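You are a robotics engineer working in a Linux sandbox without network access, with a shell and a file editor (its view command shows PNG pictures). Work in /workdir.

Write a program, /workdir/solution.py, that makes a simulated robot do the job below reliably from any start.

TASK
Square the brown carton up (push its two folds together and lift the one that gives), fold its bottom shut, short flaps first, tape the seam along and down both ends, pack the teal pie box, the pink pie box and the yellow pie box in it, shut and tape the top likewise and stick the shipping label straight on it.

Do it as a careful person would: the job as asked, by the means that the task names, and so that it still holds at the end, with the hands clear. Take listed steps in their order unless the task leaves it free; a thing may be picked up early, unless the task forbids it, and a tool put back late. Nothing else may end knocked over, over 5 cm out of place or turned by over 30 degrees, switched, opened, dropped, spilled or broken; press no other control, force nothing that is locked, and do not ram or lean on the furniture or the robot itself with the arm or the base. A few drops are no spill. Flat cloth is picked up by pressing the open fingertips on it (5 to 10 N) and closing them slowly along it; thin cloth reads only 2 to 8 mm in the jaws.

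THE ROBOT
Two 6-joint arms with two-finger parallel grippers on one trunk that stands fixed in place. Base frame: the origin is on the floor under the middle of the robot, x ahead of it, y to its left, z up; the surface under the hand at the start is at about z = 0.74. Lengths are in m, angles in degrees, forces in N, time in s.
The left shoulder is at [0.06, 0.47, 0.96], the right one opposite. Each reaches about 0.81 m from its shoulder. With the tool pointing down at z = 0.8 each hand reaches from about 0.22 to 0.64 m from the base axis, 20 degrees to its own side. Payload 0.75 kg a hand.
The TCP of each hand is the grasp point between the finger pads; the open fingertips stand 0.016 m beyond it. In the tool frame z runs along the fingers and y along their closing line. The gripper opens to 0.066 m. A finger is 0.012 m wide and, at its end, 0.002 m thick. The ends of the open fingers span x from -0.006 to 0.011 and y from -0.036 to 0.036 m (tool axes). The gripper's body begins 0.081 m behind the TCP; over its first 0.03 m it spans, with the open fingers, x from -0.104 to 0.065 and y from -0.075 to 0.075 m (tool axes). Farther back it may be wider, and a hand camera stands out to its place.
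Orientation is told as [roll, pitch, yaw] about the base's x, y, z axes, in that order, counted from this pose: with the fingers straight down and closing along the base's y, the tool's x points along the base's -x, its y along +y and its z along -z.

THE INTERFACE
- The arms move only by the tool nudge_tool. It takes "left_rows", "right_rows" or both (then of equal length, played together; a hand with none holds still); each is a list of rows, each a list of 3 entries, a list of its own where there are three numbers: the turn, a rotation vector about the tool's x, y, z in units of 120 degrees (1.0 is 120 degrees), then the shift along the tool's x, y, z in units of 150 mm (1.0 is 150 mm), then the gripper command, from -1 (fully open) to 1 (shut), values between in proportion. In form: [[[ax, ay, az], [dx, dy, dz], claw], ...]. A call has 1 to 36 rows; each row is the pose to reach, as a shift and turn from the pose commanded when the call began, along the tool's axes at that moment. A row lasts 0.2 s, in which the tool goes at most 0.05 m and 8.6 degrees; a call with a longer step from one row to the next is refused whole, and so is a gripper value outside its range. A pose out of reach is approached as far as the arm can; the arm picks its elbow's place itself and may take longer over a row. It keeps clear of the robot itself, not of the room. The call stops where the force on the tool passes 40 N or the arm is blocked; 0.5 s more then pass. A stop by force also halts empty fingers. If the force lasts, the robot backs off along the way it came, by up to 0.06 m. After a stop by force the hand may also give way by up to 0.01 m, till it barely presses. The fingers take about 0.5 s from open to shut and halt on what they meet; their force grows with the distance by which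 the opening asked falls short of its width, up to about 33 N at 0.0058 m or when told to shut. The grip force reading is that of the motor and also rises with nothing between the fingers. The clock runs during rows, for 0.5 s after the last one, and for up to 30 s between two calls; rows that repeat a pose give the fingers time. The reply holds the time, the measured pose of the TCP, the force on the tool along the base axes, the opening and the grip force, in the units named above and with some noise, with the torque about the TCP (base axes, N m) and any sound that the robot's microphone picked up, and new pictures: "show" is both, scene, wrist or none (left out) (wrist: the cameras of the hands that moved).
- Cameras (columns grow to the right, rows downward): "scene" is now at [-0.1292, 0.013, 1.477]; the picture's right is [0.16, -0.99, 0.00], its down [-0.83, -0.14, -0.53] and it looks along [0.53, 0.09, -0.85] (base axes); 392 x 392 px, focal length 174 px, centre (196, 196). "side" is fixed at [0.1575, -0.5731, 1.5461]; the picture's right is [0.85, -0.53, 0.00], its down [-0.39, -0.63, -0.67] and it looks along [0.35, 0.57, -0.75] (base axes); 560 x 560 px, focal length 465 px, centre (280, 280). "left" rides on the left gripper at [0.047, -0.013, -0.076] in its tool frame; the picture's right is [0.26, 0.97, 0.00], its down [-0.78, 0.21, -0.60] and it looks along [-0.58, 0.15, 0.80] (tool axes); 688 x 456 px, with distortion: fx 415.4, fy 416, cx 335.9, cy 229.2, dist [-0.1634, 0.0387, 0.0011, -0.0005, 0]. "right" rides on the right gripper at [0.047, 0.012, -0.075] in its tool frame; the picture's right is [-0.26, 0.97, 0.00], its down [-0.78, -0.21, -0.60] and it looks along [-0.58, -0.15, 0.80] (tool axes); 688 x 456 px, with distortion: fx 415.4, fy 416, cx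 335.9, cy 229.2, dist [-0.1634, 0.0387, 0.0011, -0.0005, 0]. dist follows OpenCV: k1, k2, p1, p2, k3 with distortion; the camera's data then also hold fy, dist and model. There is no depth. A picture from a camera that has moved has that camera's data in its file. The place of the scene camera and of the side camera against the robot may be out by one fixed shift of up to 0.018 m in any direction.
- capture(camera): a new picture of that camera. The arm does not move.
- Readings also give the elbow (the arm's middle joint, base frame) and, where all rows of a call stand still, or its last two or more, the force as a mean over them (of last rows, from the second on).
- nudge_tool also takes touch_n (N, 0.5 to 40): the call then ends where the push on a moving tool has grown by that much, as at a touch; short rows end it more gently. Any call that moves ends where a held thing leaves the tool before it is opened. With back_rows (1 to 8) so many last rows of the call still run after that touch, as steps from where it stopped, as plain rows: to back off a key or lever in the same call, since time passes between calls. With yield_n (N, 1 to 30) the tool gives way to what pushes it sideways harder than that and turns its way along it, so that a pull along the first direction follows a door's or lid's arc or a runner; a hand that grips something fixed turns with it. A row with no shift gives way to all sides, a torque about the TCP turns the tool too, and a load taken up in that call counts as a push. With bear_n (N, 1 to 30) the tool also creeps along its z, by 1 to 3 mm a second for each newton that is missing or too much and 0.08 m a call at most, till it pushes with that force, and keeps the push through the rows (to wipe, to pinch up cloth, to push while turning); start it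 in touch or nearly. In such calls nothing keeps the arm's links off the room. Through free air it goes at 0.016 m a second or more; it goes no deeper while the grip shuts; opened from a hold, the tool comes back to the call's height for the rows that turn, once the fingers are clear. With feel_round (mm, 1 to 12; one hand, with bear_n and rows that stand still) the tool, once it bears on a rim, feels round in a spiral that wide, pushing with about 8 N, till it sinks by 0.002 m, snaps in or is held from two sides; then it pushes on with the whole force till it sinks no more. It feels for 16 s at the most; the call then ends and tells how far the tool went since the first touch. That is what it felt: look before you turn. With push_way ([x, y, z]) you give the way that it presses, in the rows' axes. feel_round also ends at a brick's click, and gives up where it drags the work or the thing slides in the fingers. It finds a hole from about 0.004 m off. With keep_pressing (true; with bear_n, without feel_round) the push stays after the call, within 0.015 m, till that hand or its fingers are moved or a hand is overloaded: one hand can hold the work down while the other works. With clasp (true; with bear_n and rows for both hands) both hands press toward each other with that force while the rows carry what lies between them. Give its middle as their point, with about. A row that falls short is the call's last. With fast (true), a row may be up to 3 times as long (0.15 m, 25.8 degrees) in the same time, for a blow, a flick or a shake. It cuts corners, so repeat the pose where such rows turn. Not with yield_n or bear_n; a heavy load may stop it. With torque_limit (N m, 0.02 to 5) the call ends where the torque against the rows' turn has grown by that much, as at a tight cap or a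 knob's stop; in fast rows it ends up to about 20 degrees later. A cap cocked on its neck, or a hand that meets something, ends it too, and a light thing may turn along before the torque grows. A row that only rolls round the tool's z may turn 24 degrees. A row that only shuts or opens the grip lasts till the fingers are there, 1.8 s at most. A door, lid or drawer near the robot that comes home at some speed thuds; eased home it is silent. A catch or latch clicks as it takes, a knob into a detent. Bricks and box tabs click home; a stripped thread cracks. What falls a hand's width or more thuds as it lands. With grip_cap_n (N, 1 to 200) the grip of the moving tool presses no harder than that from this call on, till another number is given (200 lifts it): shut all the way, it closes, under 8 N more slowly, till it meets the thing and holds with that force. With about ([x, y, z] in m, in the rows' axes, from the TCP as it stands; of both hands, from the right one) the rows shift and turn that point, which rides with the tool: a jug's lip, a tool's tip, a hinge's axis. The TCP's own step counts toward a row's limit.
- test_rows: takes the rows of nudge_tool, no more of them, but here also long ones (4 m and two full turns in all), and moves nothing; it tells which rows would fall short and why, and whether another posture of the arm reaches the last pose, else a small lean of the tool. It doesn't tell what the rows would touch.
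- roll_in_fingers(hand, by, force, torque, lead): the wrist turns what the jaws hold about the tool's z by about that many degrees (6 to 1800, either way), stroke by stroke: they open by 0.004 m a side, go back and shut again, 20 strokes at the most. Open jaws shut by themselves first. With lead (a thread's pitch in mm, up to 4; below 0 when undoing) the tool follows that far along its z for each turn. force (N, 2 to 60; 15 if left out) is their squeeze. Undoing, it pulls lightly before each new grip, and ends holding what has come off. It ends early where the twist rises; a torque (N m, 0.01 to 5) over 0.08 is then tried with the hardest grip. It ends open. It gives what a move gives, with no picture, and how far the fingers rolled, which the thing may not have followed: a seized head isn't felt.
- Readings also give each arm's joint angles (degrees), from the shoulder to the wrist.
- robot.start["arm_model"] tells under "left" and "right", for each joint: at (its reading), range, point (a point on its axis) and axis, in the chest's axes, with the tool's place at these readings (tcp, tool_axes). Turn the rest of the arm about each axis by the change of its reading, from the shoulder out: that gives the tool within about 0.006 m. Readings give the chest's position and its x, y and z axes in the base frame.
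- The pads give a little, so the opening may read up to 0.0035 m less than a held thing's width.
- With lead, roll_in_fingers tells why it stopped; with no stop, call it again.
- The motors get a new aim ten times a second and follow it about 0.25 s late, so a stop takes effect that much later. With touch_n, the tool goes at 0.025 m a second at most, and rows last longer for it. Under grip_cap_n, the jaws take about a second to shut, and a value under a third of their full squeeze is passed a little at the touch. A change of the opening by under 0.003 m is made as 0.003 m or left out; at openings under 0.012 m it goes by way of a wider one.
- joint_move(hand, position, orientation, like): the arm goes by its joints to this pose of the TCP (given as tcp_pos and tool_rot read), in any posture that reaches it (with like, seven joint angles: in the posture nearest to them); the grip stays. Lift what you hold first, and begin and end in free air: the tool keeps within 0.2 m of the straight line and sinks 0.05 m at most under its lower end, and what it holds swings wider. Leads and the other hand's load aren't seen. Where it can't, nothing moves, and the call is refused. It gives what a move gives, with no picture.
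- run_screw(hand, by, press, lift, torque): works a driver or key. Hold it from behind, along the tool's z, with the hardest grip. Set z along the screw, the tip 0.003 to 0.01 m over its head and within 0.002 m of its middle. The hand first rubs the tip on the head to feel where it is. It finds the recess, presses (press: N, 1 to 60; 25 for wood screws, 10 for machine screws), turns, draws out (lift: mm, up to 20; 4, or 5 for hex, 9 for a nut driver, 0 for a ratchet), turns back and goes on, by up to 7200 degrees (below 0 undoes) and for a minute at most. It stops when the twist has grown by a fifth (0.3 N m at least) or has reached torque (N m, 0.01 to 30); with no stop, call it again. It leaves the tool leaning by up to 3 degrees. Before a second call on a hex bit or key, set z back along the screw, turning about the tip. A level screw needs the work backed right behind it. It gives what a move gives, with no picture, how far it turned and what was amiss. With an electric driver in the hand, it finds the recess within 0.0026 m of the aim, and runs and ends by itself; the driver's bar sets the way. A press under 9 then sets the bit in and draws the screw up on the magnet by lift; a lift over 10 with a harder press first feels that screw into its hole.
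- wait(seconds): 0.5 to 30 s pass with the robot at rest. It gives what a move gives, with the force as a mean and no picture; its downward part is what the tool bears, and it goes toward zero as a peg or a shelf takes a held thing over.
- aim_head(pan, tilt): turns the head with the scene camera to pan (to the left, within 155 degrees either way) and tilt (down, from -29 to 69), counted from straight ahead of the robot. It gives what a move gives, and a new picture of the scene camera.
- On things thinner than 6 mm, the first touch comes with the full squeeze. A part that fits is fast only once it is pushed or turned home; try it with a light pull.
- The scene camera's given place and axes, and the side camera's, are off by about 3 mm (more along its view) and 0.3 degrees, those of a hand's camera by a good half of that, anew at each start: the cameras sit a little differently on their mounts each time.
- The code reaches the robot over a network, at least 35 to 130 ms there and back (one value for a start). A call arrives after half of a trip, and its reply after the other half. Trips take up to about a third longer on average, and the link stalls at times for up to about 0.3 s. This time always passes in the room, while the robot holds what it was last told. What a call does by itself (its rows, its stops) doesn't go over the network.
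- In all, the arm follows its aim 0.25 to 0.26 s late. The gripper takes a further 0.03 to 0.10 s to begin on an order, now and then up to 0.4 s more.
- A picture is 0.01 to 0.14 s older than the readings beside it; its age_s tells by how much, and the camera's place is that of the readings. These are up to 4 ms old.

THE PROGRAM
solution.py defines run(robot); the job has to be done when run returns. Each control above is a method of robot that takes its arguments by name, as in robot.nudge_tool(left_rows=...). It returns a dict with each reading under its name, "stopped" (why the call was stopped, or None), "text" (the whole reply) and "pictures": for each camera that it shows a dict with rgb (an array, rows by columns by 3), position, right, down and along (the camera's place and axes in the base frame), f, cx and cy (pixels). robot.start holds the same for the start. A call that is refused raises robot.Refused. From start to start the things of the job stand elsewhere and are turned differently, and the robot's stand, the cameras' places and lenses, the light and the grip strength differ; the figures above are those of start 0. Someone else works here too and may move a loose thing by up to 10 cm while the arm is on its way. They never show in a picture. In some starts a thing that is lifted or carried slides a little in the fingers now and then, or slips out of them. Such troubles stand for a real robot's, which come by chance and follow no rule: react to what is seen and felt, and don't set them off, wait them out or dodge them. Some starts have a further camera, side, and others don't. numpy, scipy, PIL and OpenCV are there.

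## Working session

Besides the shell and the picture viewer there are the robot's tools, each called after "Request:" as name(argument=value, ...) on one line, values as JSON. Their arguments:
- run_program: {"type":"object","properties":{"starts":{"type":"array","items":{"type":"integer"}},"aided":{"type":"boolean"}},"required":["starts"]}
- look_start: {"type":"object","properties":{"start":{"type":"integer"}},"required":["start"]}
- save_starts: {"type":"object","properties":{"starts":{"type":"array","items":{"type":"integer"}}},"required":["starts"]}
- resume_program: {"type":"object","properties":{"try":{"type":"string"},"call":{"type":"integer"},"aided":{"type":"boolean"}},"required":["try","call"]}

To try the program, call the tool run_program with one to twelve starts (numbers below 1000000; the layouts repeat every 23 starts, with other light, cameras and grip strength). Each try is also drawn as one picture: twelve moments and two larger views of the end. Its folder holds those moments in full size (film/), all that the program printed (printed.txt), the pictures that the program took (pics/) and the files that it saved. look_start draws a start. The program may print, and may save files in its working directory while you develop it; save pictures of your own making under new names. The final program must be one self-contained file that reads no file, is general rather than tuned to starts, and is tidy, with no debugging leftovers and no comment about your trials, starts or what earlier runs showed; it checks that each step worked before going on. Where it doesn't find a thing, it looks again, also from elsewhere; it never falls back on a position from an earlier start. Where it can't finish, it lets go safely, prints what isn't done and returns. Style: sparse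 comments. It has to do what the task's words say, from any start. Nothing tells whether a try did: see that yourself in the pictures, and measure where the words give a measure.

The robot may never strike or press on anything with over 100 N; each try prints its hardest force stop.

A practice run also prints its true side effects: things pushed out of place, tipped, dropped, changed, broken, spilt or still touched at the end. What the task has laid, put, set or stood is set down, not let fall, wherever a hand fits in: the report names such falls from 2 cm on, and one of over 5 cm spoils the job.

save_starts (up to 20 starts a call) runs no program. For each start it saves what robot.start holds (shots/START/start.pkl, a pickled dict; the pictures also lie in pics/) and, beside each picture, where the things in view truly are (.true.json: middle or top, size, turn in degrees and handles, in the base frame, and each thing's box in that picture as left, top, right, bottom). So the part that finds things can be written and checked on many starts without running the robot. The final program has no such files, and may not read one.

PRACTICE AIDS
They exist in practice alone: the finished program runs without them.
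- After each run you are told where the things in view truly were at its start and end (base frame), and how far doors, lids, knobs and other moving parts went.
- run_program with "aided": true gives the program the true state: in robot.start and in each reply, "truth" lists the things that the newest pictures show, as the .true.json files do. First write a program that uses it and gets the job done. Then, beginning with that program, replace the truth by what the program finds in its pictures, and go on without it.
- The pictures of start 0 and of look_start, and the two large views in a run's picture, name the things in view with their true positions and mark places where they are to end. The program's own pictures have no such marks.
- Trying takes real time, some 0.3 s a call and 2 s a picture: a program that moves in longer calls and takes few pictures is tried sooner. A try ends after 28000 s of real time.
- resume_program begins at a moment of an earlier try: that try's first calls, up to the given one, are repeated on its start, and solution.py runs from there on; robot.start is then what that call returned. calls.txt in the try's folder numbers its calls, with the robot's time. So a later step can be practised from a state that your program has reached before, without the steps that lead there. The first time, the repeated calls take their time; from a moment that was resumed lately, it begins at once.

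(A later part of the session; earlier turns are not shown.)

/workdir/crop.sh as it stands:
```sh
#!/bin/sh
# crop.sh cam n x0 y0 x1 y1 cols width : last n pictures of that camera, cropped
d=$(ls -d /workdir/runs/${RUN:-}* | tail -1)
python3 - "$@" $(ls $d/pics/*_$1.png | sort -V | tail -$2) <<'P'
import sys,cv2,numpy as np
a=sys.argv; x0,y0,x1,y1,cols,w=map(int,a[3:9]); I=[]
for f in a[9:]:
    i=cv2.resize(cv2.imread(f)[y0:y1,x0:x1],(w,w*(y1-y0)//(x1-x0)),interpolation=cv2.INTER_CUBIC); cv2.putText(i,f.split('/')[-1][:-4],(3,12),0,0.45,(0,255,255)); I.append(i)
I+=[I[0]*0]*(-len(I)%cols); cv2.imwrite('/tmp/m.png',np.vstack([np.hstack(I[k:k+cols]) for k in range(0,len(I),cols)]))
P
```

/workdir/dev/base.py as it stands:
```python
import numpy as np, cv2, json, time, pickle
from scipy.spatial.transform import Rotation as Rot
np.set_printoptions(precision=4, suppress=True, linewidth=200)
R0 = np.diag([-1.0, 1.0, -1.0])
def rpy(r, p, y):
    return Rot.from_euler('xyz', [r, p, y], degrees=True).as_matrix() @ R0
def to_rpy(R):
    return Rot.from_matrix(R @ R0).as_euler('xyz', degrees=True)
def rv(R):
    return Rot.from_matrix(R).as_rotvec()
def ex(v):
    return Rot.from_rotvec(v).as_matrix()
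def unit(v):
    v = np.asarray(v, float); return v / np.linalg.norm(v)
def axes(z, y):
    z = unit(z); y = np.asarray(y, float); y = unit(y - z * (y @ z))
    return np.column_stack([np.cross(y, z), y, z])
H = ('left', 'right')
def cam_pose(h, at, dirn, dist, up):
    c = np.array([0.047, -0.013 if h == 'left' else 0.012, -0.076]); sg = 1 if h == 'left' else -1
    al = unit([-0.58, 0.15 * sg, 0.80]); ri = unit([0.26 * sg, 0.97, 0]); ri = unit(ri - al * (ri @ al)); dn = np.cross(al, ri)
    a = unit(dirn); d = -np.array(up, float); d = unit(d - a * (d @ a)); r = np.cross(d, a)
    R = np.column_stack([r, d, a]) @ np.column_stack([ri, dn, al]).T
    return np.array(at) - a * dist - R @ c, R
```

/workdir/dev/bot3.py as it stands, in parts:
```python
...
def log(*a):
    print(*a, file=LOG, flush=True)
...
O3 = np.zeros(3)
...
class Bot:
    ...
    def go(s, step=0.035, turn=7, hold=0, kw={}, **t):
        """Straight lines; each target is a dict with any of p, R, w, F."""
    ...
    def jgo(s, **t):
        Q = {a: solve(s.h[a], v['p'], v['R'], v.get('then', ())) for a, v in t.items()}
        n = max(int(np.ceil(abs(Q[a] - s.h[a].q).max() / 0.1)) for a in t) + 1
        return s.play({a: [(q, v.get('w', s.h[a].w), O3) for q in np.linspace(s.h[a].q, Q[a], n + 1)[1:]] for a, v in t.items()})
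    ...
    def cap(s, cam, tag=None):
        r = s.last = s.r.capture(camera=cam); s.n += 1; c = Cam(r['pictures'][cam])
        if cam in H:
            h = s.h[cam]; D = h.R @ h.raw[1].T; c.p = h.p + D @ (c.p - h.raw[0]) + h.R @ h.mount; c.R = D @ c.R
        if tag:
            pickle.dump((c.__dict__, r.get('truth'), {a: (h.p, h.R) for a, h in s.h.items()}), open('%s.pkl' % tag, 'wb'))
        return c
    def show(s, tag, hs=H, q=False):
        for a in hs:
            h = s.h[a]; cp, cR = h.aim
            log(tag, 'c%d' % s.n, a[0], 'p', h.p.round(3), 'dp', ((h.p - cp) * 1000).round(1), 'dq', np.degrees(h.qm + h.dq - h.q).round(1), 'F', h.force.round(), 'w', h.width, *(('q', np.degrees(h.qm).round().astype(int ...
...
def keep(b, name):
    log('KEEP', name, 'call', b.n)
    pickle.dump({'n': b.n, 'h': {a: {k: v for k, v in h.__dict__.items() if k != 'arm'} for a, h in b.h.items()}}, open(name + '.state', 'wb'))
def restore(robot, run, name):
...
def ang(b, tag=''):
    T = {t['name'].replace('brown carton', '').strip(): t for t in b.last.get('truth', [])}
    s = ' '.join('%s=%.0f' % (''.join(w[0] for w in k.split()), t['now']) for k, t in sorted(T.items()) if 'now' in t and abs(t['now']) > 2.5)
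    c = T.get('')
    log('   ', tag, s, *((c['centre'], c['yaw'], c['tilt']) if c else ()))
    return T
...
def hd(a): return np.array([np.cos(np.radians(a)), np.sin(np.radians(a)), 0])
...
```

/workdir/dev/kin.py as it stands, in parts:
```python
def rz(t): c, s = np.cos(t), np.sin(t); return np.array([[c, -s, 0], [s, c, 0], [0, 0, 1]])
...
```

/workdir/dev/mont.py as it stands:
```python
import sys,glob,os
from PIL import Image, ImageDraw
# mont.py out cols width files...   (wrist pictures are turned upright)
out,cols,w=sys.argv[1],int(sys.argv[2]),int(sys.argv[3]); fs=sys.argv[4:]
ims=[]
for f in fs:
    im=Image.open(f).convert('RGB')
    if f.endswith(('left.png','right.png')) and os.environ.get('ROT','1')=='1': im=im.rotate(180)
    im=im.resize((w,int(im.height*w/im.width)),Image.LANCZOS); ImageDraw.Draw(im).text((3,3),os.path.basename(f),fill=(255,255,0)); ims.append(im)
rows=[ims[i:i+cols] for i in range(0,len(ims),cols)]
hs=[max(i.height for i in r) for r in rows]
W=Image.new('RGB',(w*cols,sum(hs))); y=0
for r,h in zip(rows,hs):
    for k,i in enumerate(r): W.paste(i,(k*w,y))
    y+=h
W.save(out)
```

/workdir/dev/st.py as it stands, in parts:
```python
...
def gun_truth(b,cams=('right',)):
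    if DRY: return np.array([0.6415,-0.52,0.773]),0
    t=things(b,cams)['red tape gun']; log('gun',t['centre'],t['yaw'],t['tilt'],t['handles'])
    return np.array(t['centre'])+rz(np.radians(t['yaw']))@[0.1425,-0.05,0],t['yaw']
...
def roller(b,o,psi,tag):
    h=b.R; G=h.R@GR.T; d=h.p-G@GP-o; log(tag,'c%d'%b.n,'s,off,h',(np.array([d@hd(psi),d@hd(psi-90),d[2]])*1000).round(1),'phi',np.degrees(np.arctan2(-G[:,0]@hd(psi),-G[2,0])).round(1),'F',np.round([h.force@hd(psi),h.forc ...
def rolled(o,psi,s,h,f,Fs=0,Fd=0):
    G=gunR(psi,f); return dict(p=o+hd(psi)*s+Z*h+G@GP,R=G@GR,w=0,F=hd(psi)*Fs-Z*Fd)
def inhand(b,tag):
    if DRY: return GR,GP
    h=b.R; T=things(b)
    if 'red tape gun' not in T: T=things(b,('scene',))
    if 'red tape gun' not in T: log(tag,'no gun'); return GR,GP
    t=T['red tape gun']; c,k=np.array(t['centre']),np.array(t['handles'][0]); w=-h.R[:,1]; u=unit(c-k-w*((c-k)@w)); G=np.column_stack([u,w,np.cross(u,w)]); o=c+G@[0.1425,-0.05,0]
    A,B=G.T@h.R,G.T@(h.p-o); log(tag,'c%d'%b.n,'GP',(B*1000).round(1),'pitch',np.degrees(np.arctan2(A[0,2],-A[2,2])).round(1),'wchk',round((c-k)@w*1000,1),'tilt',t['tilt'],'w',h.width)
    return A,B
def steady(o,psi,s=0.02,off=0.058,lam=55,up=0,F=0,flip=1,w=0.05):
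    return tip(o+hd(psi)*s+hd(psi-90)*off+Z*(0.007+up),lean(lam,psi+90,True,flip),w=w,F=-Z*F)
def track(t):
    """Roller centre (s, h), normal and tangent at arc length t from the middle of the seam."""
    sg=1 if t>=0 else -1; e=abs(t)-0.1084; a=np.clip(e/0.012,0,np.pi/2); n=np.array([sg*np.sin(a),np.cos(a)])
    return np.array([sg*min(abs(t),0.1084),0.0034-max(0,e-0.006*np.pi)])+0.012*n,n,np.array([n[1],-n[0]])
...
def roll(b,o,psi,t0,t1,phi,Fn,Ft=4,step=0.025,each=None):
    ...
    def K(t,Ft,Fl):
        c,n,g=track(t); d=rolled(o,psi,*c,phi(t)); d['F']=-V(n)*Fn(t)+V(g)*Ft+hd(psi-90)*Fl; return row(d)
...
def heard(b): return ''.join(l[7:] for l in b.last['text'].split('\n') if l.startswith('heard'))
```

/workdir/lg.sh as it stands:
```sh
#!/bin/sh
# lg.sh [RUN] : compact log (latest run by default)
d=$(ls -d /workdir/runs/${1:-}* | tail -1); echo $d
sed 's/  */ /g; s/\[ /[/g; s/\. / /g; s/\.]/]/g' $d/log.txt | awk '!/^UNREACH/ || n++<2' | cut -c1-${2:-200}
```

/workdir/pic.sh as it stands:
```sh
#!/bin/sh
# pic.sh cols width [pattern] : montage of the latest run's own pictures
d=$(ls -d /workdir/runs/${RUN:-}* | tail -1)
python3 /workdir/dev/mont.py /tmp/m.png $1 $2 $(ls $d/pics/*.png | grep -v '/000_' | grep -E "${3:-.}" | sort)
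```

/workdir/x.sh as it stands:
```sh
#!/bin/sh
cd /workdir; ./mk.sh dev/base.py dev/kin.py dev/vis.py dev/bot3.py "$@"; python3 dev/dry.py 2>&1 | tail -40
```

View /tmp/m.png

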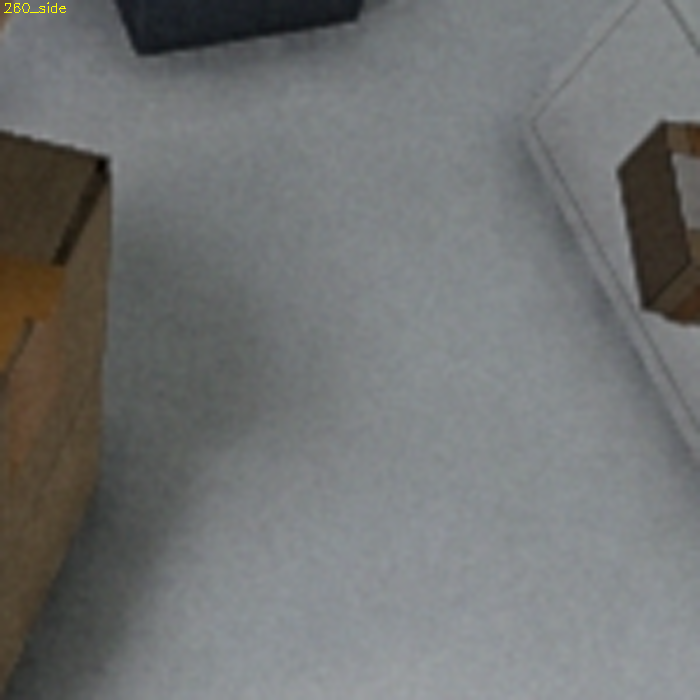

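```bash
cd /workdir; for i in 23 24 25 28 29 33 34; do echo "#e$i"; cat dev/e$i.py; done; ./lg.sh 046 150 | tail -32
```

```text
#e23
def run(robot):
    b = restore(robot,32,'inv')
    o,psi,th=top_of(b,(np.array([0.405,-0.127,0.8665]),standing(90,True),81),True)
    o=o-hd(psi)*0.075*np.cos(np.radians(th)); p0=b.R.p.copy(); a=hd(psi)
    f=lambda t,gap=0,F=0,off=-0.06,r=None: sflap(o+(b.R.p-p0)*[1,1,0],psi,1,t,r or np.interp(t,[0,50,100,135],[0.066,0.066,0.045,0.035]),np.interp(t,[0,60,130],[35,28,16]),24,gap,F,-1,off)
    d=f(0,0.05,0,0.055,0.01); b.jmove('left',d['p']+Z*0.1,d['R'],then=[f(t) for t in range(0,150,20)])
    b.go(left=d); b.go(left=f(0,-0.004,0.5,0.055,0.01),step=0.008,hold=1); b.show('sq'); pose(b,('side',)); b.go(left=f(0,0.02,0,0.055,0.01)); pose(b,('side',))
    b.go(left=f(0,0.02)); t0=0; keep(b,'sq')
    for top in (10,20,35,50,70,90,115,135):
        b.play({'left':[row(f(t,0,2)) for t in np.linspace(t0,top,5)],'right':[(b.R.q,0,a*2)]}); b.show(str(top)); c,R,th=pose(b,('side',),dry=(0,0,90)); t0=top
        assert abs(th-90)<20
        if top>=90:
            t0=0.35*top; b.play({'left':[row(f(t,0,0)) for t in np.arange(top,t0-1,-8.0)],'right':[(b.R.q,0,O3)]}); pose(b,('side',))
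    keep(b,'short')
#e24
def run(robot):
    b = restore(robot,33,'short')
    b.go(left=dict(by=[-0.02,0.04,0.06])); b.go(right=dict(w=0.02),hold=1); b.go(right=dict(by=[0,-0.03,0.05]))
    o,psi,th=top_of(b,(np.array([0.403,-0.136,0.8665]),standing(90,True),87),True); a=hd(psi)
    g=lambda **k: hold_tool(o,psi,-1,0.065,30,1,**k)
    b.jgo(left=g(w=0.03,up=0.06)); b.go(left=g(w=0.03)); b.go(left=g(),hold=2); b.show('hold',['left'],q=True); p0=b.L.p.copy()
    f=lambda t,gap=0,F=0: sflap(o+(b.L.p-p0)*[1,1,0],psi,-1,t,np.interp(t,[0,50,100,135],[0.066,0.066,0.045,0.035]),np.interp(t,[0,60,130],[30,25,16]),np.interp(t,[70,120],[0,12]),gap,F,1,np.interp(t,[70,115],[0.035,-0.015]))
    d=f(0,0.03); b.go(right=dict(d,p=d['p']+Z*0.045)); b.go(right=d); b.show('at',q=True); t0=0
    for top,F in ((20,2.5),(40,4.5),(70,4),(90,1),(115,0),(138,0)):
        b.play({'right':[row(f(t,0,4)) for t in np.linspace(t0,top,5)],'left':[(b.L.q,0,-a*F)]}); b.show(str(top)); c,R,th=pose(b,('side',),dry=(0,0,90)); t0=top
        assert abs(th-90)<20
    b.play({'right':[row(f(t,0,0)) for t in np.arange(top,40,-8.0)]}); b.go(left=dict(w=0.03),hold=1); b.go(left=dict(by=[0,0.12,0.06]),right=dict(by=Z*0.07))
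    o,psi,th=top_of(b,(np.array([0.403,-0.136,0.8665]),standing(90,True),87),True); keep(b,'two')
    g=lambda x,y,psi,**k: hold_tool(np.array([x,y,0.917]),psi,-1,0,0,-1,**k)
    b.jgo(right=g(*o[:2],psi,w=0.03,up=0.06)); b.go(right=g(*o[:2],psi,w=0.03)); b.go(right=g(*o[:2],psi),hold=2); b.show('hold',['right'],q=True)
    b.play({'right':[row(d) for d in path([(*o[:2],psi),(0.39,-0.128,148)],g)]}); b.go(right=dict(w=0.03),hold=1); b.go(right=dict(by=Z*0.06))
    o,psi,th=top_of(b,(np.array([0.39,-0.128,0.8665]),standing(148,True),87),True); keep(b,'set')
    S={'left':1,'right':-1}; f=lambda h,t,gap=0,F=0: lflap(o,psi,S[h],t,0.062,45,gap,F,*((0,0.03,45) if h=='left' else (0.04,-0.02,0)))
    d={h:f(h,0,0.03) for h in H}; b.jgo(**{h:dict(d[h],p=d[h]['p']+Z*0.05) for h in H}); b.go(**d); b.show('at',q=True); t0=0
    for top in (10,25,45,70,90):
        b.play({h:[row(f(h,t,0,min(6,2+t/8))) for t in np.linspace(t0,top,5)] for h in H}); b.show(str(top)); pose(b,('side',)); t0=top
    keep(b,'long')
#e25
def run(robot):
    b = restore(robot,34,'set')
    o,psi,th=top_of(b,(np.array([0.3885,-0.1275,0.8665]),standing(147,True),87),True); world(o,psi,66,57,0,0)
    T=lambda t,**k: twist(o,psi,1,t,flip=FL,**k); d=T(0,w=0.03,back=0.06)
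    b.jmove('left',d['p']+Z*0.02,d['R'],then=[T(t) for t in range(0,80,10)]); b.go(left=d); b.go(left=T(0,w=0.03)); b.go(left=T(0),hold=2); b.show('pinch',['left'],q=True)
    b.go(right=dict(by=Z*0.03)); b.go(right=lay(o,psi,0.11)); b.go(right=lay(o,psi,0.05)); b.show('over',['right'],q=True)
    world(o,psi,(60,95),(57,95),0,0); b.go(right=lay(o,psi,-0.005,F=10),step=0.008,hold=1); b.show('lay'); pose(b,('side','scene'))
    world(o,psi,95,95,(0,40),0); b.play({'left':[row(T(t,F=2)) for t in range(5,41,5)]}); b.show('45',q=True); pose(b,('side','scene'))
    world(o,psi,88,88,40,0); b.go(right=lay(o,psi,0.02,off=0.005)); b.go(right=lay(o,psi,0.11,off=0.0)); pose(b)
    world(o,psi,88,88,(40,75),0); b.play({'left':[row(T(t,F=4)) for t in range(45,76,5)]}); b.show('75',q=True); pose(b)
    world(o,psi,88,88,(75,38),0); b.play({'left':[row(T(t)) for t in range(70,37,-8)]}); b.go(left=T(38,w=0.025),hold=1); world(o,psi,88,88,38,0); b.go(left=T(38,w=0.025,back=0.05)); pose(b); keep(b,'A')
FL=-1
#e28
def run(robot):
    b = restore(robot,35,'A')
    o,psi,th=top_of(b,(np.array([0.3876,-0.1294,0.8664]),standing(147,True),88),True); world(o,psi,82,88,34,0)
    T=lambda t,**k: twist(o,psi,1,t,flip=-1,s=0.09,**k); N=lambda t,**k: sweep(o,psi,t,**k); Q=lambda *a,**k: rpress(o,psi,*a,**k)
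    b.go(left=T(34,w=0.025,back=0.04)); b.go(left=T(34,w=0.025)); b.go(left=T(34),hold=2)
    world(o,psi,88,88,(34,75),0); b.play({'left':[row(T(t,F=4)) for t in range(40,76,5)]}); world(o,psi,88,88,75,0)
    d=Q(75,0.022,-0.04); b.go(right=dict(d,p=d['p']+Z*0.09)); b.go(right=dict(d,p=d['p']+Z*0.01)); b.go(right=Q(75,0.022,-0.04,F=4),step=0.005)
    b.go(left=dict(T(75,w=0.008),F=O3),hold=1); b.go(left=T(75,w=0.008,back=0.06),step=0.015); world(o,psi,90,90,90,0); b.go(right=Q(90,0.022,-0.04,F=12),step=0.004,hold=1); b.show('far90',['right'])
    o,psi,th=top_of(b,(o-Z*0.0505,standing(147,True),88),True)
    b.go(left=dict(by=Z*0.09+hd(psi)*0.03)); b.go(left=N(0,gap=0.012,up=0.05)); b.go(left=N(0,gap=0.012)); b.go(left=N(0),step=0.006)
    world(o,psi,90,90,90,(0,90)); b.play({'left':[row(N(t,F=np.interp(t,[0,20,90],[1,4,7]))) for t in range(6,91,6)]}); b.show('near',q=True); pose(b); world(o,psi,90,90,90,90)
    b.go(left=N(90,F=14),hold=1); b.go(right=dict(F=O3,by=Z*0.02)); b.go(right=dict(by=Z*0.1+hd(psi+130)*0.08)); b.show('alone',['left']); pose(b); keep(b,'B'); world(None,0)
    g=(0.6415,-0.52,0.773); yaw=0; T=lambda **k: gun_grip(g,yaw,LL,RO,**k)
    d=T(back=0.07); b.jmove('right',d['p']+Z*0.1,d['R'],near=[-0.7,0.4,-2.3]); g,yaw=gun_truth(b,('side','scene','right')); b.go(right=T(back=0.07)); b.go(right=T(),step=0.015,hold=1); b.settle('right'); b.show('at',['right'],q=True)
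    b.go(right=dict(w=0),hold=4); b.show('grip',['right']); b.R.load=4.5; b.go(right=dict(by=Z*0.2),step=0.015,hold=3); b.show('lift',['right'],q=True); keep(b,'G'); gun_truth(b,('side','right'))
LL=25; RO=-12
#e29
def run(robot):
    b = restore(robot,38,'B'); o,psi=np.array([0.3849,-0.1273,0.9168]),147.7
    g=(0.6415,-0.52,0.773); yaw=0; T=lambda **k: gun_grip(g,yaw,LL,RO,**k)
    b.go(right=dict(w=0.066)); d=T(back=0.07); b.jmove('right',d['p']+[0.12,0,0.16],d['R'],near=[-0.7,0.4,-2.3]); g,yaw=gun_seen(b); b.go(right=T(back=0.07)); b.go(right=T(),step=0.015,hold=1); b.settle('right'); b.show('at',['right'],q=True)
    b.go(right=dict(w=0),hold=4); b.show('grip',['right']); b.R.load=4.5; b.go(right=dict(by=Z*0.22),step=0.015,hold=3); b.show('lift',['right'],q=True); GR,GP=rpy(0,-60,0)@rz(np.pi),np.array([-0.2,0.033,-0.002]); b.cap('side','l1'); b.truth('tape')
    def K(s,h,f,F=O3): G=gunR(psi,f); return dict(p=o+hd(psi)*s+Z*h+G@GP,R=G@GR,w=0,F=F)
    d=K(-0.16,-0.02,-10); b.R.load_at=GR.T@([-0.12,0.04,0]-GP); b.jgo(right=d); b.settle('right'); b.show('pre',['right'],q=True); b.cap('side','l2'); b.truth('tape'); b.cap('scene','l3'); b.truth('tape'); b.cap('left','l4'); b.truth('tape'); keep(b,'G')
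LL=25; RO=-12
#e33
GR,GP=rpy(0,-32,0)@rz(np.pi),np.array([-0.1925,0.033,-0.0035])
def run(robot):
    global GR,GP
    b = restore(robot,44,'T'); o,psi=np.array([0.3845,-0.1277,0.9168]),147.7; K=lambda *a: rolled(o,psi,*a); GR,GP=inhand(b,'0')
    def go(*keys,step=0.008): b.play({'right':[row(d) for d in path(keys,K,step,3)]})
    def see(t): roller(b,o,psi,t); inhand(b,t); ang(b); b.show(t,['right'],q=True)
    b.go(left=dict(F=O3)); b.go(left=dict(by=Z*0.025)); b.cap('side'); ang(b)
    b.go(left=steady(o,psi,up=0.03)); b.go(left=steady(o,psi)); b.go(left=steady(o,psi,F=10),hold=1); b.show('steady',['left'],q=True); keep(b,'S')
    go((0,0.0154,20,0,5),(0,0.0154,20,3,5),(0.1,0.0154,45,3,5)); see('end')
    go((0.1,0.0154,45,3,5),*[(0.1084+0.012*np.sin(t),0.0034+0.012*np.cos(t),48+t*6,3*np.cos(t)-5*np.sin(t),5*np.cos(t)+3*np.sin(t)) for t in np.linspace(0,np.pi/2,5)]); see('corner')
    go((0.1204,0.0034,57.5,-5,3),(0.1204,-0.055,57.5,-5,3)); see('wall'); keep(b,'F'); b.cap('scene'); b.cap('left')
#e34
GR,GP=rpy(0,-32,0)@rz(np.pi),np.array([-0.1925,0.033,-0.0035])
def run(robot):
    global GR,GP
    b = restore(robot,45,'S'); o,psi=np.array([0.3845,-0.1277,0.9168]),147.7; GR,GP=inhand(b,'0'); GP[1]=0.034; GP[0]=-0.193
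    def see(t): roller(b,o,psi,t); inhand(b,t); ang(b); b.show(t,['right'],q=True)
    b.R.at=GR.T@-GP; b.go(right=rolled(o,psi,0,0.0154,20,3,4))
    phi=lambda t: np.interp(t,[0,0.1,0.125],[20,50,60])
    Ft=roll(b,o,psi,0,0.095,phi,lambda t:4); see('end'); keep(b,'E')
    roll(b,o,psi,0.095,0.185,phi,lambda t:4,Ft); see('wall'); b.cap('scene'); keep(b,'F')
    for f in (50,42,34):
        b.go(right=rolled(o,psi,*track(0.185)[0],f,-4,3),turn=2,hold=1); see('cut%d'%f)
    b.go(right=rolled(o,psi,0.17,-0.03,34),step=0.01); b.go(right=rolled(o,psi,0.17,0.05,34),step=0.01); see('away'); b.cap('scene')
KEEP E call 215
TEXT ['heard: rip']
roll c216 t 108 m 106 gap -9.6 off 2.4 Ft 5.2 Fl 0.0 ex n,t,l [-0.5 -0.5 -5.7] rip 0.022
TEXT ['heard: rip']
roll c217 t 120 m 77 gap -10.7 off -7.9 Ft 4.9 Fl -2.9 ex n,t,l [-5.7 1.6 -5.1] rip 0.022
roll c218 t 132 m 65 gap -13.8 off -8.8 Ft 6.0 Fl -3.0 ex n,t,l [-7.9 0.2 -4.2] 0.0223
roll c219 t 145 m 62 gap -21.0 off -8.9 Ft 6.1 Fl -3.0 ex n,t,l [-8 2.5 -2.7] 0.0229
roll c220 t 170 m 56 gap -46.7 off -12.1 Ft 7.9 Fl -3.0 ex n,t,l [-8.8 3.2 -2.5] 0.0258
roll c221 t 185 m 54 gap -63.2 off -13.9 Ft 10.1 Fl -3.0 ex n,t,l [-8.8 3.6 -2.3] 0.0278
roll c222 t 185 m 183 gap -66.0 off -14.4 Ft 12.0 Fl -3.0 ex n,t,l [-9 2.6 -2.8] 0.0284
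wall c222 s,off,h [54.4 -14.4 -52.6] phi 70.1 F [2 3 9] L [8 -8 23]
wall c223 GP [-187.3 15.7 0.4] pitch 27.1 wchk 46.8 tilt 68 w 0.0284
 bbf=90 fbf=90 lbf=90 lw=87 rbf=90 rw=87 [0.341, -0.191, 0.866] -32.0 90
wall c223 r p [0.199 -0.003 0.961] dp [40.7 -23.3 -27.5] dq [-4.6 1.1 4.8 -2.2 -0.4 -6.5] F [0 3 9] w 0.0284 q [95 24 105 -82 70 49]
KEEP F call 224
cut50 c225 s,off,h [39.4 -4.6 -45.2] phi 58.1 F [6 7 -2] L [9 -8 22]
cut50 c226 GP [-187.6 15.3 -0.1] pitch 24.5 wchk 46.4 tilt 69 w 0.0281
 bbf=90 fbf=90 lbf=90 lw=87 rbf=90 rw=87 [0.341, -0.191, 0.866] -32.0 90
cut50 c226 r p [0.236 -0.017 1.002] dp [58.2 -23.9 -10.5] dq [-6.7 0.5 3.1 -4 0.3 -3.9] F [-1 9 -2] w 0.0281 q [89 15 107 -79 63 52]
cut42 c227 s,off,h [36.2 -3 -40.9] phi 51.3 F [5 6 1] L [8 -7 22]
cut42 c228 GP [-188.4 16.1 -0.5] pitch 24.3 wchk 45.6 tilt 68 w 0.0281
 bbf=90 bw=93 fbf=90 lbf=90 lw=87 rbf=90 rw=87 [0.341, -0.191, 0.866] -32.0 90
cut42 c228 r p [0.252 -0.028 1.023] dp [55.1 -23.7 -5.9] dq [-6.4 0.2 2.6 -4.6 0.4 -5.4] F [-1 8 1] w 0.0281 q [86 9 109 -75 56 50]
TEXT ['heard: snap']
cut34 c229 s,off,h [29.9 -2 -36.6] phi 44.9 F [4 6 3] L [8 -8 21]
cut34 c230 GP [-187.9 16 -0.4] pitch 24.5 wchk 46.3 tilt 67 w 0.0281
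 bbf=90 bw=93 fbf=90 lbf=90 lw=87 rbf=90 rw=87 [0.341, -0.191, 0.866] -32.0 90
cut34 c230 r p [0.271 -0.043 1.041] dp [53.3 -25.1 -0.8] dq [-6.2 -0.1 2.1 -5.3 0.5 -7 ] F [-0 8 3] w 0.0281 q [81 3 110 -71 49 47]
away c232 s,off,h [133.9 6.1 46.4] phi 36.7 F [2 2 -9] L [8 -7 22]
away c233 GP [-199.8 31.8 -3.4] pitch 18.0 wchk 14.1 tilt 74 w 0.0217
 bbf=90 bw=93 fbf=90 lbf=90 lw=87 rbf=90 rw=87 [0.341, -0.191, 0.866] -32.0 90
away c233 r p [0.203 0.001 1.138] dp [27.9 -7.9 -7.6] dq [-3 -0.1 2.5 -2.7 -1.2 0.5] F [-1 2 -9] w 0.0217 q [90 5 89 -57 63 36]
```

```bash
cd /workdir; cat > dev/e36.py <<'E'
GR,GP=rpy(0,-32.5,0)@rz(np.pi),np.array([-0.1936,0.033,-0.0039])
def run(robot):
    b = restore(robot,47,'T'); o,psi=np.array([0.3845,-0.1277,0.9168]),147.7; K=lambda *a: rolled(o,psi,*a); inhand(b,'0')
    def see(t): log('H',heard(b)); roller(b,o,psi,t); inhand(b,t); ang(b)
    b.go(left=dict(F=O3)); b.go(left=dict(by=Z*0.025)); b.go(left=steady(o,psi,up=0.03)); b.go(left=steady(o,psi)); b.go(left=steady(o,psi,F=11),hold=1); b.show('steady',['left'])
    Ft=roll(b,o,psi,0,0.1,lambda t:np.interp(t,[0,0.1],[10,45]),lambda t:3,0.5); see('end'); keep(b,'E')
    b.go(right=K(0.127,0.012,55,Ft,1),step=0.006,turn=2,hold=1); see('over')
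    b.go(right=K(0.127,-0.012,60,1,1),step=0.006,turn=2,hold=1); see('down')
    b.go(right=K(0.1204,-0.015,60,-3,1),step=0.006,hold=1); see('wall')
    Ft=roll(b,o,psi,0.145,0.2,lambda t:60,lambda t:3,1,step=0.02); see('low'); keep(b,'F')
    for f in (52,46,40,34):
        b.go(right=K(*track(0.2)[0],f,-3,Ft),turn=2,hold=1); s=heard(b); see('cut%d'%f)
        if 'snap' in s: break
    b.go(right=K(0.15,-0.06,f),step=0.01); log(heard(b)); b.go(right=K(0.15,0.06,f),step=0.02); see('away'); b.cap('scene'); keep(b,'C')
E
./x.sh dev/st.py dev/e36.py
```

```text
run c224 b.go(left=dict(F=O3)); b.go(le | lstraight 234
```

Request:
resume_program(try="047_start22", call=222, aided=true)

```text
start 22: the program ran to its end; ended at 287 s after 33 calls; force stops 0; side effects: order carton back bottom is still touched; order gun is still touched; picture: runs/048_start22/film.png
truly, at the start (base frame, m): brown carton middle [0.465, -0.065, 0.742], turned -90.0 degrees; pie box middle [0.43, 0.125, 0.762], turned 0.0 degrees; brown carton inside top [0.42, -0.065, 0.818], turned -90.0 degrees; pie box middle [0.43, 0.205, 0.762], turned 0.0 degrees; pie box middle [0.43, 0.285, 0.762], turned 0.0 degrees; shipping label middle [0.62, 0.16, 0.815], turned -90.0 degrees; order tray middle [0.43, 0.205, 0.745], turned -90.0 degrees; brown carton left bottom flap middle [0.38, -0.035, 0.748], turned to 0.0 degrees (shut 90.0, open 0.0); brown carton front bottom flap middle [0.376, -0.065, 0.742], turned to 0.0 degrees (shut 90.0, open 0.0); brown carton back bottom flap middle [0.376, -0.215, 0.751], turned to 0.0 degrees (shut 90.0, open 0.0); brown carton left wall middle [0.465, -0.035, 0.748], turned to 2.0 degrees (shut 90.0, open 0.0); brown carton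 right bottom flap middle [0.38, -0.245, 0.744], turned to -0.0 degrees (shut 90.0, open 0.0); brown carton back wall middle [0.465, -0.215, 0.751], turned to 178.0 degrees (shut 90.0, open 0.0); brown carton right wall middle [0.465, -0.245, 0.744], turned to 2.0 degrees (shut 90.0, open 0.0); label feeder middle [0.646, 0.16, 0.777], turned -90.0 degrees; brown carton left top flap middle [0.55, -0.035, 0.748], turned to 0.0 degrees (shut 90.0, open 0.0)
truly, at the end (base frame, m): brown carton middle [0.342, -0.192, 0.866], turned -32.0 degrees; pie box middle [0.43, 0.125, 0.762], turned 0.0 degrees; brown carton inside top [0.383, -0.126, 0.911], turned -32.0 degrees; pie box middle [0.43, 0.205, 0.762], turned 0.0 degrees; pie box middle [0.43, 0.285, 0.762], turned 0.0 degrees; shipping label middle [0.62, 0.16, 0.815], turned -90.0 degrees; brown carton back bottom flap middle [0.409, -0.097, 0.917], turned to 90.3 degrees (shut 90.0, open 0.0); brown carton back wall middle [0.429, -0.065, 0.866], turned to 92.6 degrees (shut 90.0, open 0.0); red tape gun middle [0.229, -0.028, 1.121], turned -34.0 degrees; brown carton left bottom flap middle [0.327, -0.093, 0.913], turned to 90.0 degrees (shut 90.0, open 0.0); brown carton front bottom flap middle [0.363, -0.159, 0.917], turned to 90.3 degrees (shut 90.0, open 0.0); brown carton right bottom flap middle [0.445, -0.163, 0.913], turned to 90.0 degrees (shut 90.0, open 0.0); brown carton left wall middle [0.295, -0.071, 0.866], turned to 87.4 degrees (shut 90.0, open 0.0); brown carton right wall middle [0.476, -0.185, 0.866], turned to 87.4 degrees (shut 90.0, open 0.0); brown carton left top flap middle [0.295, -0.071, 0.782], turned to 0.0 degrees (shut 90.0, open 0.0); brown carton right top flap middle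 [0.476, -0.185, 0.782], turned to -0.0 degrees (shut 90.0, open 0.0)
truly, parts that move: brown carton left bottom flap turns from 90 (shut) to 0 (open) degrees: 0 at the start, 0 to 90 on the way, 90 at the end; brown carton front bottom flap turns from 90 (shut) to 0 (open) degrees: 0 at the start, 0 to 90.3 on the way, 90.3 at the end; brown carton back bottom flap turns from 90 (shut) to 0 (open) degrees: 0 at the start, 0 to 90.3 on the way, 90.3 at the end; brown carton left wall turns from 90 (shut) to 0 (open) degrees: 2 at the start, 2 to 87.4 on the way, 87.4 at the end; brown carton right bottom flap turns from 90 (shut) to 0 (open) degrees: -0 at the start, -0 to 90 on the way, 90 at the end; brown carton back wall turns from 90 (shut) to 0 (open) degrees: 178 at the start, 92.6 to 178 on the way, 92.6 at the end; brown carton right wall turns from 90 (shut) to 0 (open) degrees: 2 at the start, 2 to 87.4 on the way, 87.4 at the end; brown carton left top flap turns from 90 (shut) to 0 (open) degrees: 0 at the start, 0 to 0 on the way, 0 at the end
```

```bash
cd /workdir; ./lg.sh "" 150 | grep -v " GP "; ./pic.sh 2 500 'scene'
```

```text
/workdir/runs/048_start22
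steady c228 l p [0.407 -0.058 0.936] dp [0.5 -1.7 2.7] dq [-0.1 0 0.1 1.1 -0.3 -0.4] F [11 -9 26] w 0.0496
roll c229 t 25 m 26 gap -0.6 off -0.4 Ft 0.5 Fl 0.0 ex n,t,l [1.1 0.1 -0.7] rip 0.0217
roll c230 t 50 m 46 gap -0.9 off -0.2 Ft 0.6 Fl -0.3 ex n,t,l [4 0.1 0.5] rip 0.0217
roll c231 t 75 m 75 gap -1.1 off 0.0 Ft 0.7 Fl -0.1 ex n,t,l [2.3 -0.4 1 ] rip 0.0217
roll c232 t 100 m 99 gap -1.4 off -0.0 Ft 0.4 Fl 0.4 ex n,t,l [1 -0.3 -0.3] 0.0217
H 
end c232 s,off,h [99.4 -0 14 ] phi 45.8 F [-4 -6 -4] L [10 -9 26]
 bbf=90 bw=93 fbf=90 lbf=90 lw=87 rbf=90 rw=87 [0.341, -0.191, 0.866] -32.0 90
KEEP E call 233
H 
over c234 s,off,h [126 2.6 13.2] phi 55.3 F [-7 -5 -5] L [10 -9 25]
 bbf=90 bw=93 fbf=90 lbf=90 lw=87 rbf=90 rw=87 [0.341, -0.191, 0.866] -32.0 90
H 
down c236 s,off,h [131.3 2.9 -13.2] phi 60.3 F [-1 -1 -1] L [11 -9 27]
 bbf=90 bw=93 fbf=90 lbf=90 lw=87 rbf=90 rw=87 [0.341, -0.191, 0.866] -32.0 90
TEXT ['heard: snap, rip']
H snap, rip
wall c238 s,off,h [116.7 5.4 -14.6] phi 59.3 F [12 8 -7] L [4 -3 24]
 bbf=90 bw=93 fbf=90 lbf=90 lw=87 rbf=90 rw=87 [0.342, -0.191, 0.866] -32.0 90
roll c240 t 165 m 165 gap -5.2 off 5.1 Ft 1.0 Fl 0.0 ex n,t,l [-1.1 -2.7 -5 ] rip 0.022
roll c241 t 185 m 189 gap -7.5 off -0.7 Ft 0.0 Fl -2.5 ex n,t,l [-1.2 -3.2 -3.5] 0.022
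roll c242 t 200 m 204 gap -8.5 off -3.0 Ft 0.0 Fl -3.0 ex n,t,l [-1.3 -3 -2.4] 0.0223
H 
low c242 s,off,h [111.9 -3 -73.2] phi 59.2 F [6 1 -1] L [4 -3 23]
 bbf=90 bw=93 fbf=90 lbf=90 lw=87 rbf=90 rw=87 [0.342, -0.191, 0.866] -32.0 90
KEEP F call 243
H 
cut52 c244 s,off,h [110.2 -0.1 -71.2] phi 51.4 F [8 7 -8] L [4 -4 25]
 bbf=90 bw=93 fbf=90 lbf=90 lw=87 rbf=90 rw=87 [0.342, -0.191, 0.866] -32.0 90
H 
cut46 c246 s,off,h [113.1 0.1 -66.6] phi 46.2 F [10 7 -6] L [3 -3 24]
 bbf=90 bw=93 fbf=90 lbf=90 lw=87 rbf=90 rw=87 [0.342, -0.191, 0.866] -32.0 90
H 
cut40 c248 s,off,h [119.8 1.8 -65.5] phi 39.5 F [12 8 -3] L [3 -3 24]
 bbf=90 bw=93 fbf=90 lbf=90 lw=87 rbf=90 rw=87 [0.342, -0.191, 0.866] -32.0 90
H 
cut34 c250 s,off,h [125.3 4 -63.6] phi 33.8 F [12 6 -2] L [3 -3 23]
 bbf=90 bw=93 fbf=90 lbf=90 lw=87 rbf=90 rw=87 [0.342, -0.191, 0.866] -32.0 90

TEXT ['heard: snap']
H snap
away c253 s,off,h [147.3 2.3 61.9] phi 34.3 F [1 2 -8] L [3 -2 25]
 bbf=90 bw=93 fbf=90 lbf=90 lw=87 rbf=90 rw=87 [0.342, -0.192, 0.866] -32.0 90
KEEP C call 255
```

```bash
cd /workdir; ls runs/048*/pics | tail -30 | tr '\n' ' '; ./lg.sh "" 150 | grep " GP "; ./crop.sh scene 1 140 130 300 290 1 800; cp /tmp/m.png /tmp/a.png;  ./crop.sh side 10 150 170 330 350 5 320
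```

```text
264_scene.json 264_scene.png 265_side.json 265_side.png 276_side.json 276_side.png 278_side.json 278_side.png 280_side.json 280_side.png 282_side.json 282_side.png 286_side.json 286_side.png 288_side.json 288_side.png 291_side.json 291_side.png 293_side.json 293_side.png 295_side.json 295_side.png 298_side.json 298_side.png 299_scene.json 299_scene.png 0 c223 GP [-195.1 32.9 -3.4] pitch 33.9 wchk 16.5 tilt 91 w 0.0217
end c233 GP [-196.5 31.4 -2.4] pitch 32.4 wchk 17.1 tilt 90 w 0.0217
over c235 GP [-196.5 31.2 -1.8] pitch 32.2 wchk 16.2 tilt 91 w 0.0217
down c237 GP [-196.7 30.8 -2.1] pitch 32.7 wchk 16.6 tilt 91 w 0.0217
wall c239 GP [-197.2 33.2 -2 ] pitch 32.4 wchk 12.9 tilt 92 w 0.0217
low c243 GP [-197.6 34.7 -1.9] pitch 31.8 wchk 9.9 tilt 91 w 0.0223
cut52 c245 GP [-197.9 34.3 -2.2] pitch 31.9 wchk 10.5 tilt 92 w 0.0223
cut46 c247 GP [-197.3 34.8 -2 ] pitch 31.2 wchk 10.0 tilt 91 w 0.0223
cut40 c249 GP [-197.2 35.1 -2.5] pitch 30.7 wchk 9.6 tilt 91 w 0.0223
cut34 c251 GP [-197.2 35.8 -2.2] pitch 30.0 wchk 9.7 tilt 91 w 0.0226
away c254 GP [-197.5 33.7 -2.4] pitch 31.2 wchk 10.1 tilt 90 w 0.0223
```

View /tmp/a.png

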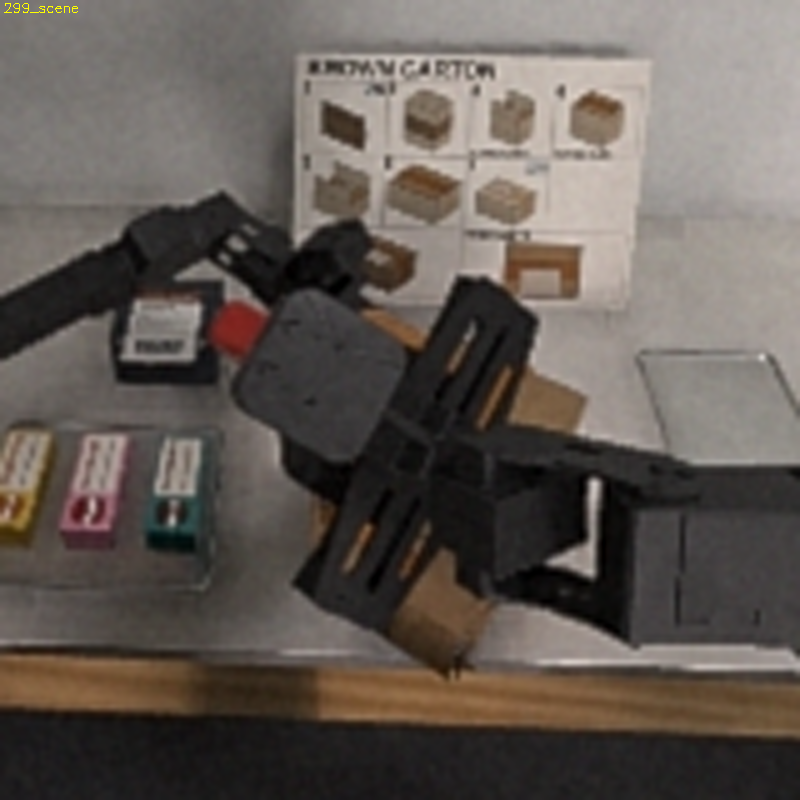

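View /tmp/m.png

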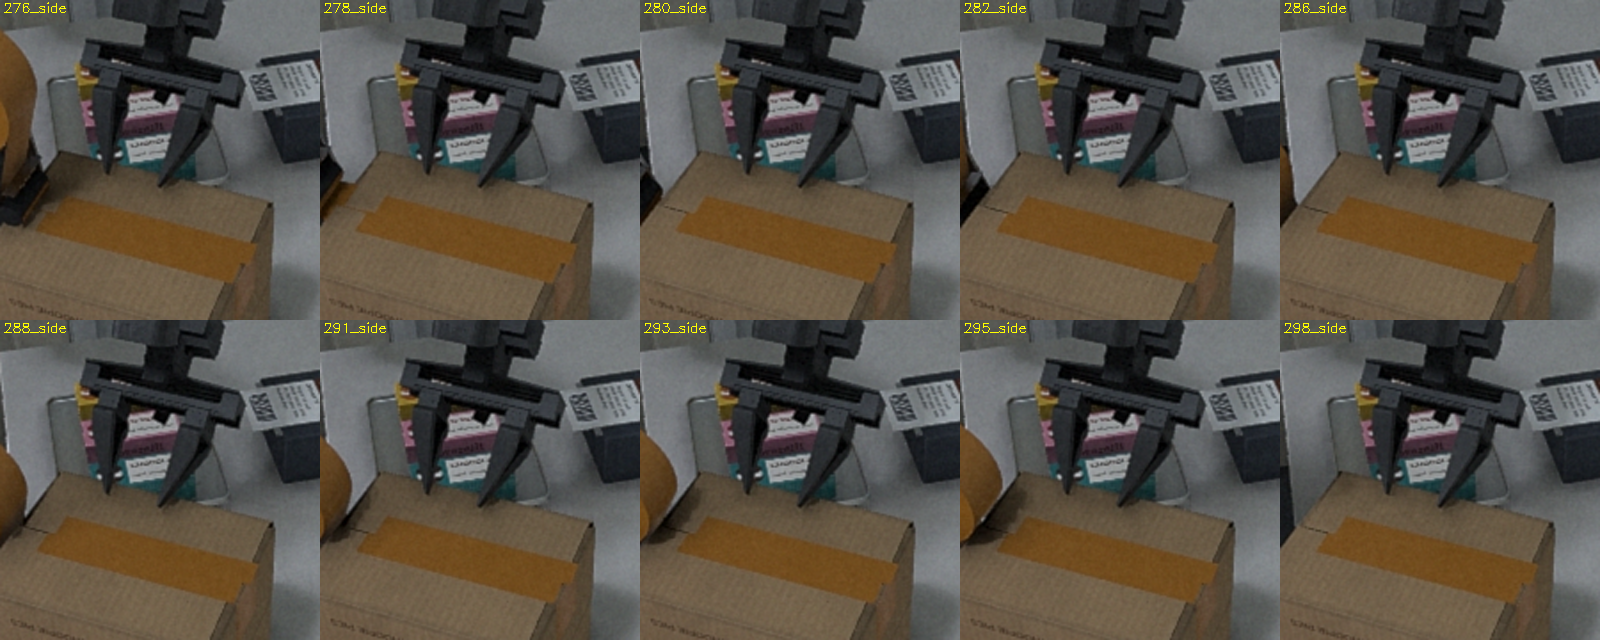

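```bash
cd /workdir; ./lg.sh 046 130 | grep -E "^roll" | head -8; RUN=046 ./crop.sh side 7 130 170 310 350 4 360
```

```text
roll c211 t 25 m 17 gap -4.8 off 3.2 Ft 4.0 Fl 0.0 ex n,t,l [-1 1.9 -5.1] rip 0.022
roll c212 t 50 m 48 gap -6.3 off 1.9 Ft 5.4 Fl -2.6 ex n,t,l [1 0.5 -3.8] 0.022
roll c213 t 75 m 73 gap -7.3 off -0.2 Ft 5.7 Fl -3.0 ex n,t,l [1.5 -0.3 -3.7] rip 0.022
roll c214 t 95 m 90 gap -8.7 off -2.5 Ft 5.5 Fl -3.0 ex n,t,l [1.2 -0.5 -3.6] rip 0.022
roll c216 t 108 m 106 gap -9.6 off 2.4 Ft 5.2 Fl 0.0 ex n,t,l [-0.5 -0.5 -5.7] rip 0.022
roll c217 t 120 m 77 gap -10.7 off -7.9 Ft 4.9 Fl -2.9 ex n,t,l [-5.7 1.6 -5.1] rip 0.022
roll c218 t 132 m 65 gap -13.8 off -8.8 Ft 6.0 Fl -3.0 ex n,t,l [-7.9 0.2 -4.2] 0.0223
roll c219 t 145 m 62 gap -21.0 off -8.9 Ft 6.1 Fl -3.0 ex n,t,l [-8 2.5 -2.7] 0.0229
```

View /tmp/m.png

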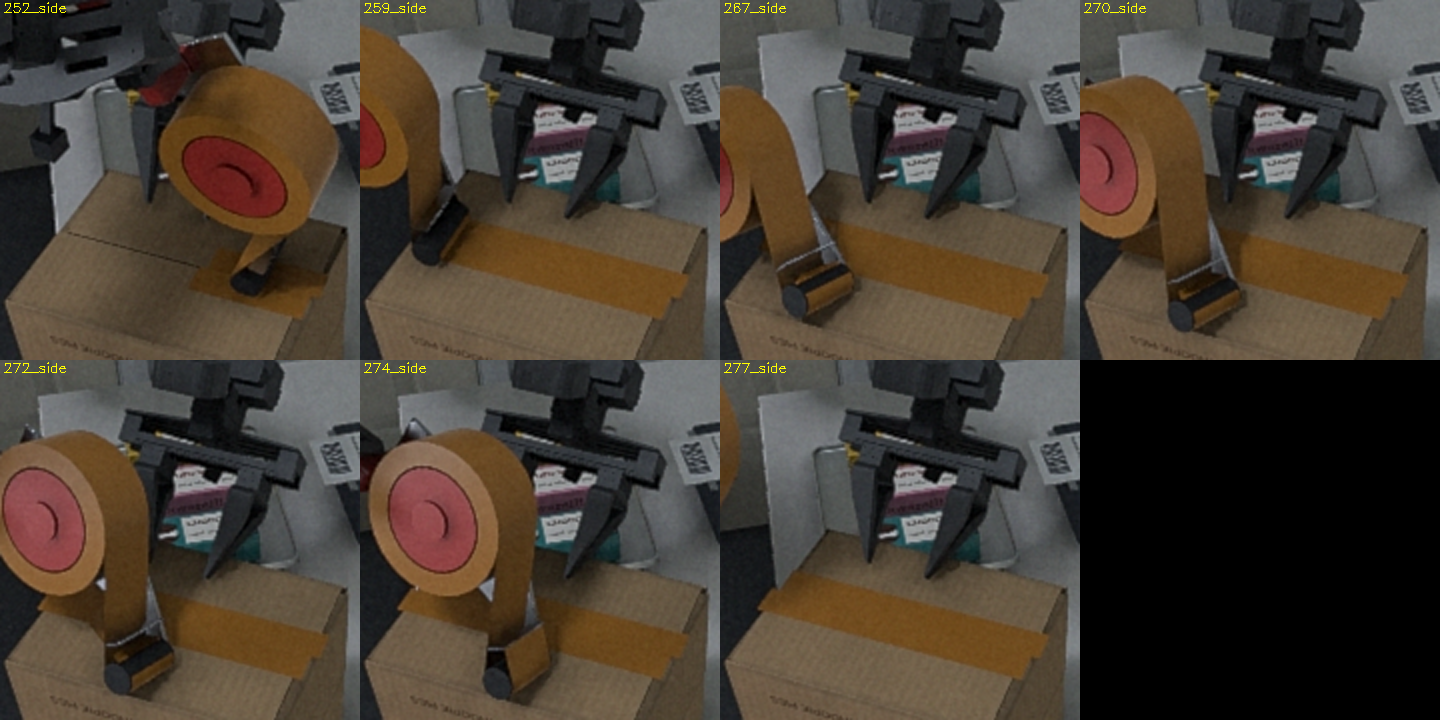

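```bash
cd /workdir
cat > dev/e37.py <<'E'
GR,GP=rpy(0,-32.5,0)@rz(np.pi),np.array([-0.195,0.033,-0.003])
def run(robot):
    b = restore(robot,47,'T'); o,psi=np.array([0.3845,-0.1277,0.9168]),147.7; K=lambda *a: rolled(o,psi,*a)
    def see(t): log('H',heard(b)); roller(b,o,psi,t); b.cap('side')
    b.go(left=dict(F=O3)); b.go(left=dict(by=Z*0.025)); b.go(left=steady(o,psi,up=0.03)); b.go(left=steady(o,psi)); b.go(left=steady(o,psi,F=11),hold=1)
    Ft=roll(b,o,psi,0,0.097,lambda t:10,lambda t:5.5,1.5); see('end'); keep(b,'E')
    b.go(right=K(0.1,0.0154,50,1,3),turn=4); see('lean')
    b.go(right=K(0.127,0.012,56,1,1),step=0.006,turn=2); see('over')
    b.go(right=K(0.127,-0.008,60,0,0),step=0.006,turn=2); see('down')
    b.go(right=K(0.1204,-0.01,60,-3,0),step=0.006,hold=1); see('wall')
    Ft=roll(b,o,psi,0.14,0.185,lambda t:60,lambda t:3,1,step=0.02); see('low'); keep(b,'F')
    for s,h,f in ((0.135,-0.055,55),(0.135,-0.07,40),(0.135,-0.085,30),(0.16,-0.085,30),(0.18,-0.06,30),(0.18,-0.02,30),(0.18,0.02,30),(0.16,0.07,20)):
        b.go(right=K(s,h,f),step=0.01,turn=3); log(s,h,f,heard(b))
    b.go(left=dict(F=O3)); b.go(left=dict(by=Z*0.03)); b.go(left=dict(by=Z*0.08+hd(psi-60)*0.12)); inhand(b,'x'); keep(b,'C')
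    g=np.array([0.6415,-0.52,0.773]); G=np.eye(3); T=lambda up: dict(p=g+GP+Z*up,R=GR)
    b.go(right=K(0,0.12,10)); b.jgo(right=T(0.15)); b.show('over',['right'],q=True); inhand(b,'y'); b.go(right=T(0.02),step=0.02); b.R.load=0; b.go(right=T(0),step=0.005,hold=1); b.show('down',['right']); inhand(b,'z')
    b.go(right=dict(w=0.045),hold=2); b.go(right=dict(by=-GR[:,2]*0.08)); b.go(right=dict(by=Z*0.08)); gun_truth(b,('side',)); b.cap('scene'); keep(b,'D')
E
./x.sh dev/st.py dev/e37.py
```

```text
JUMP 5 7 [array([ -4.,  13., 137., -36.,  -5., 216.])]
JUMP 2 6 [array([  -5.,    1.,  145., -108.,   -2.,  287.])]
JUMP 0 4 [array([  -5.,   -4.,  143., -163.,   -8.,  342.])]
run c224 b.go(left=dict(F=O3)); b.go(le | lstraight 234
run c256 b.go(right=K(0,0.12,10)); b.jg | rlim 45
run c257 b.go(right=K(0,0.12,10)); b.jg | rlim -683 rsing 42 rgun -26
run c258 b.go(right=K(0,0.12,10)); b.jg | rlim -291 rgun -46
run c259 b.go(right=dict(w=0.045),hold= | rlim -213 rgun -46
run c260 b.go(right=dict(w=0.045),hold= | rlim -1919 rgun -24 rsing 41
run c261 b.go(right=dict(w=0.045),hold= | rlim -3067
```

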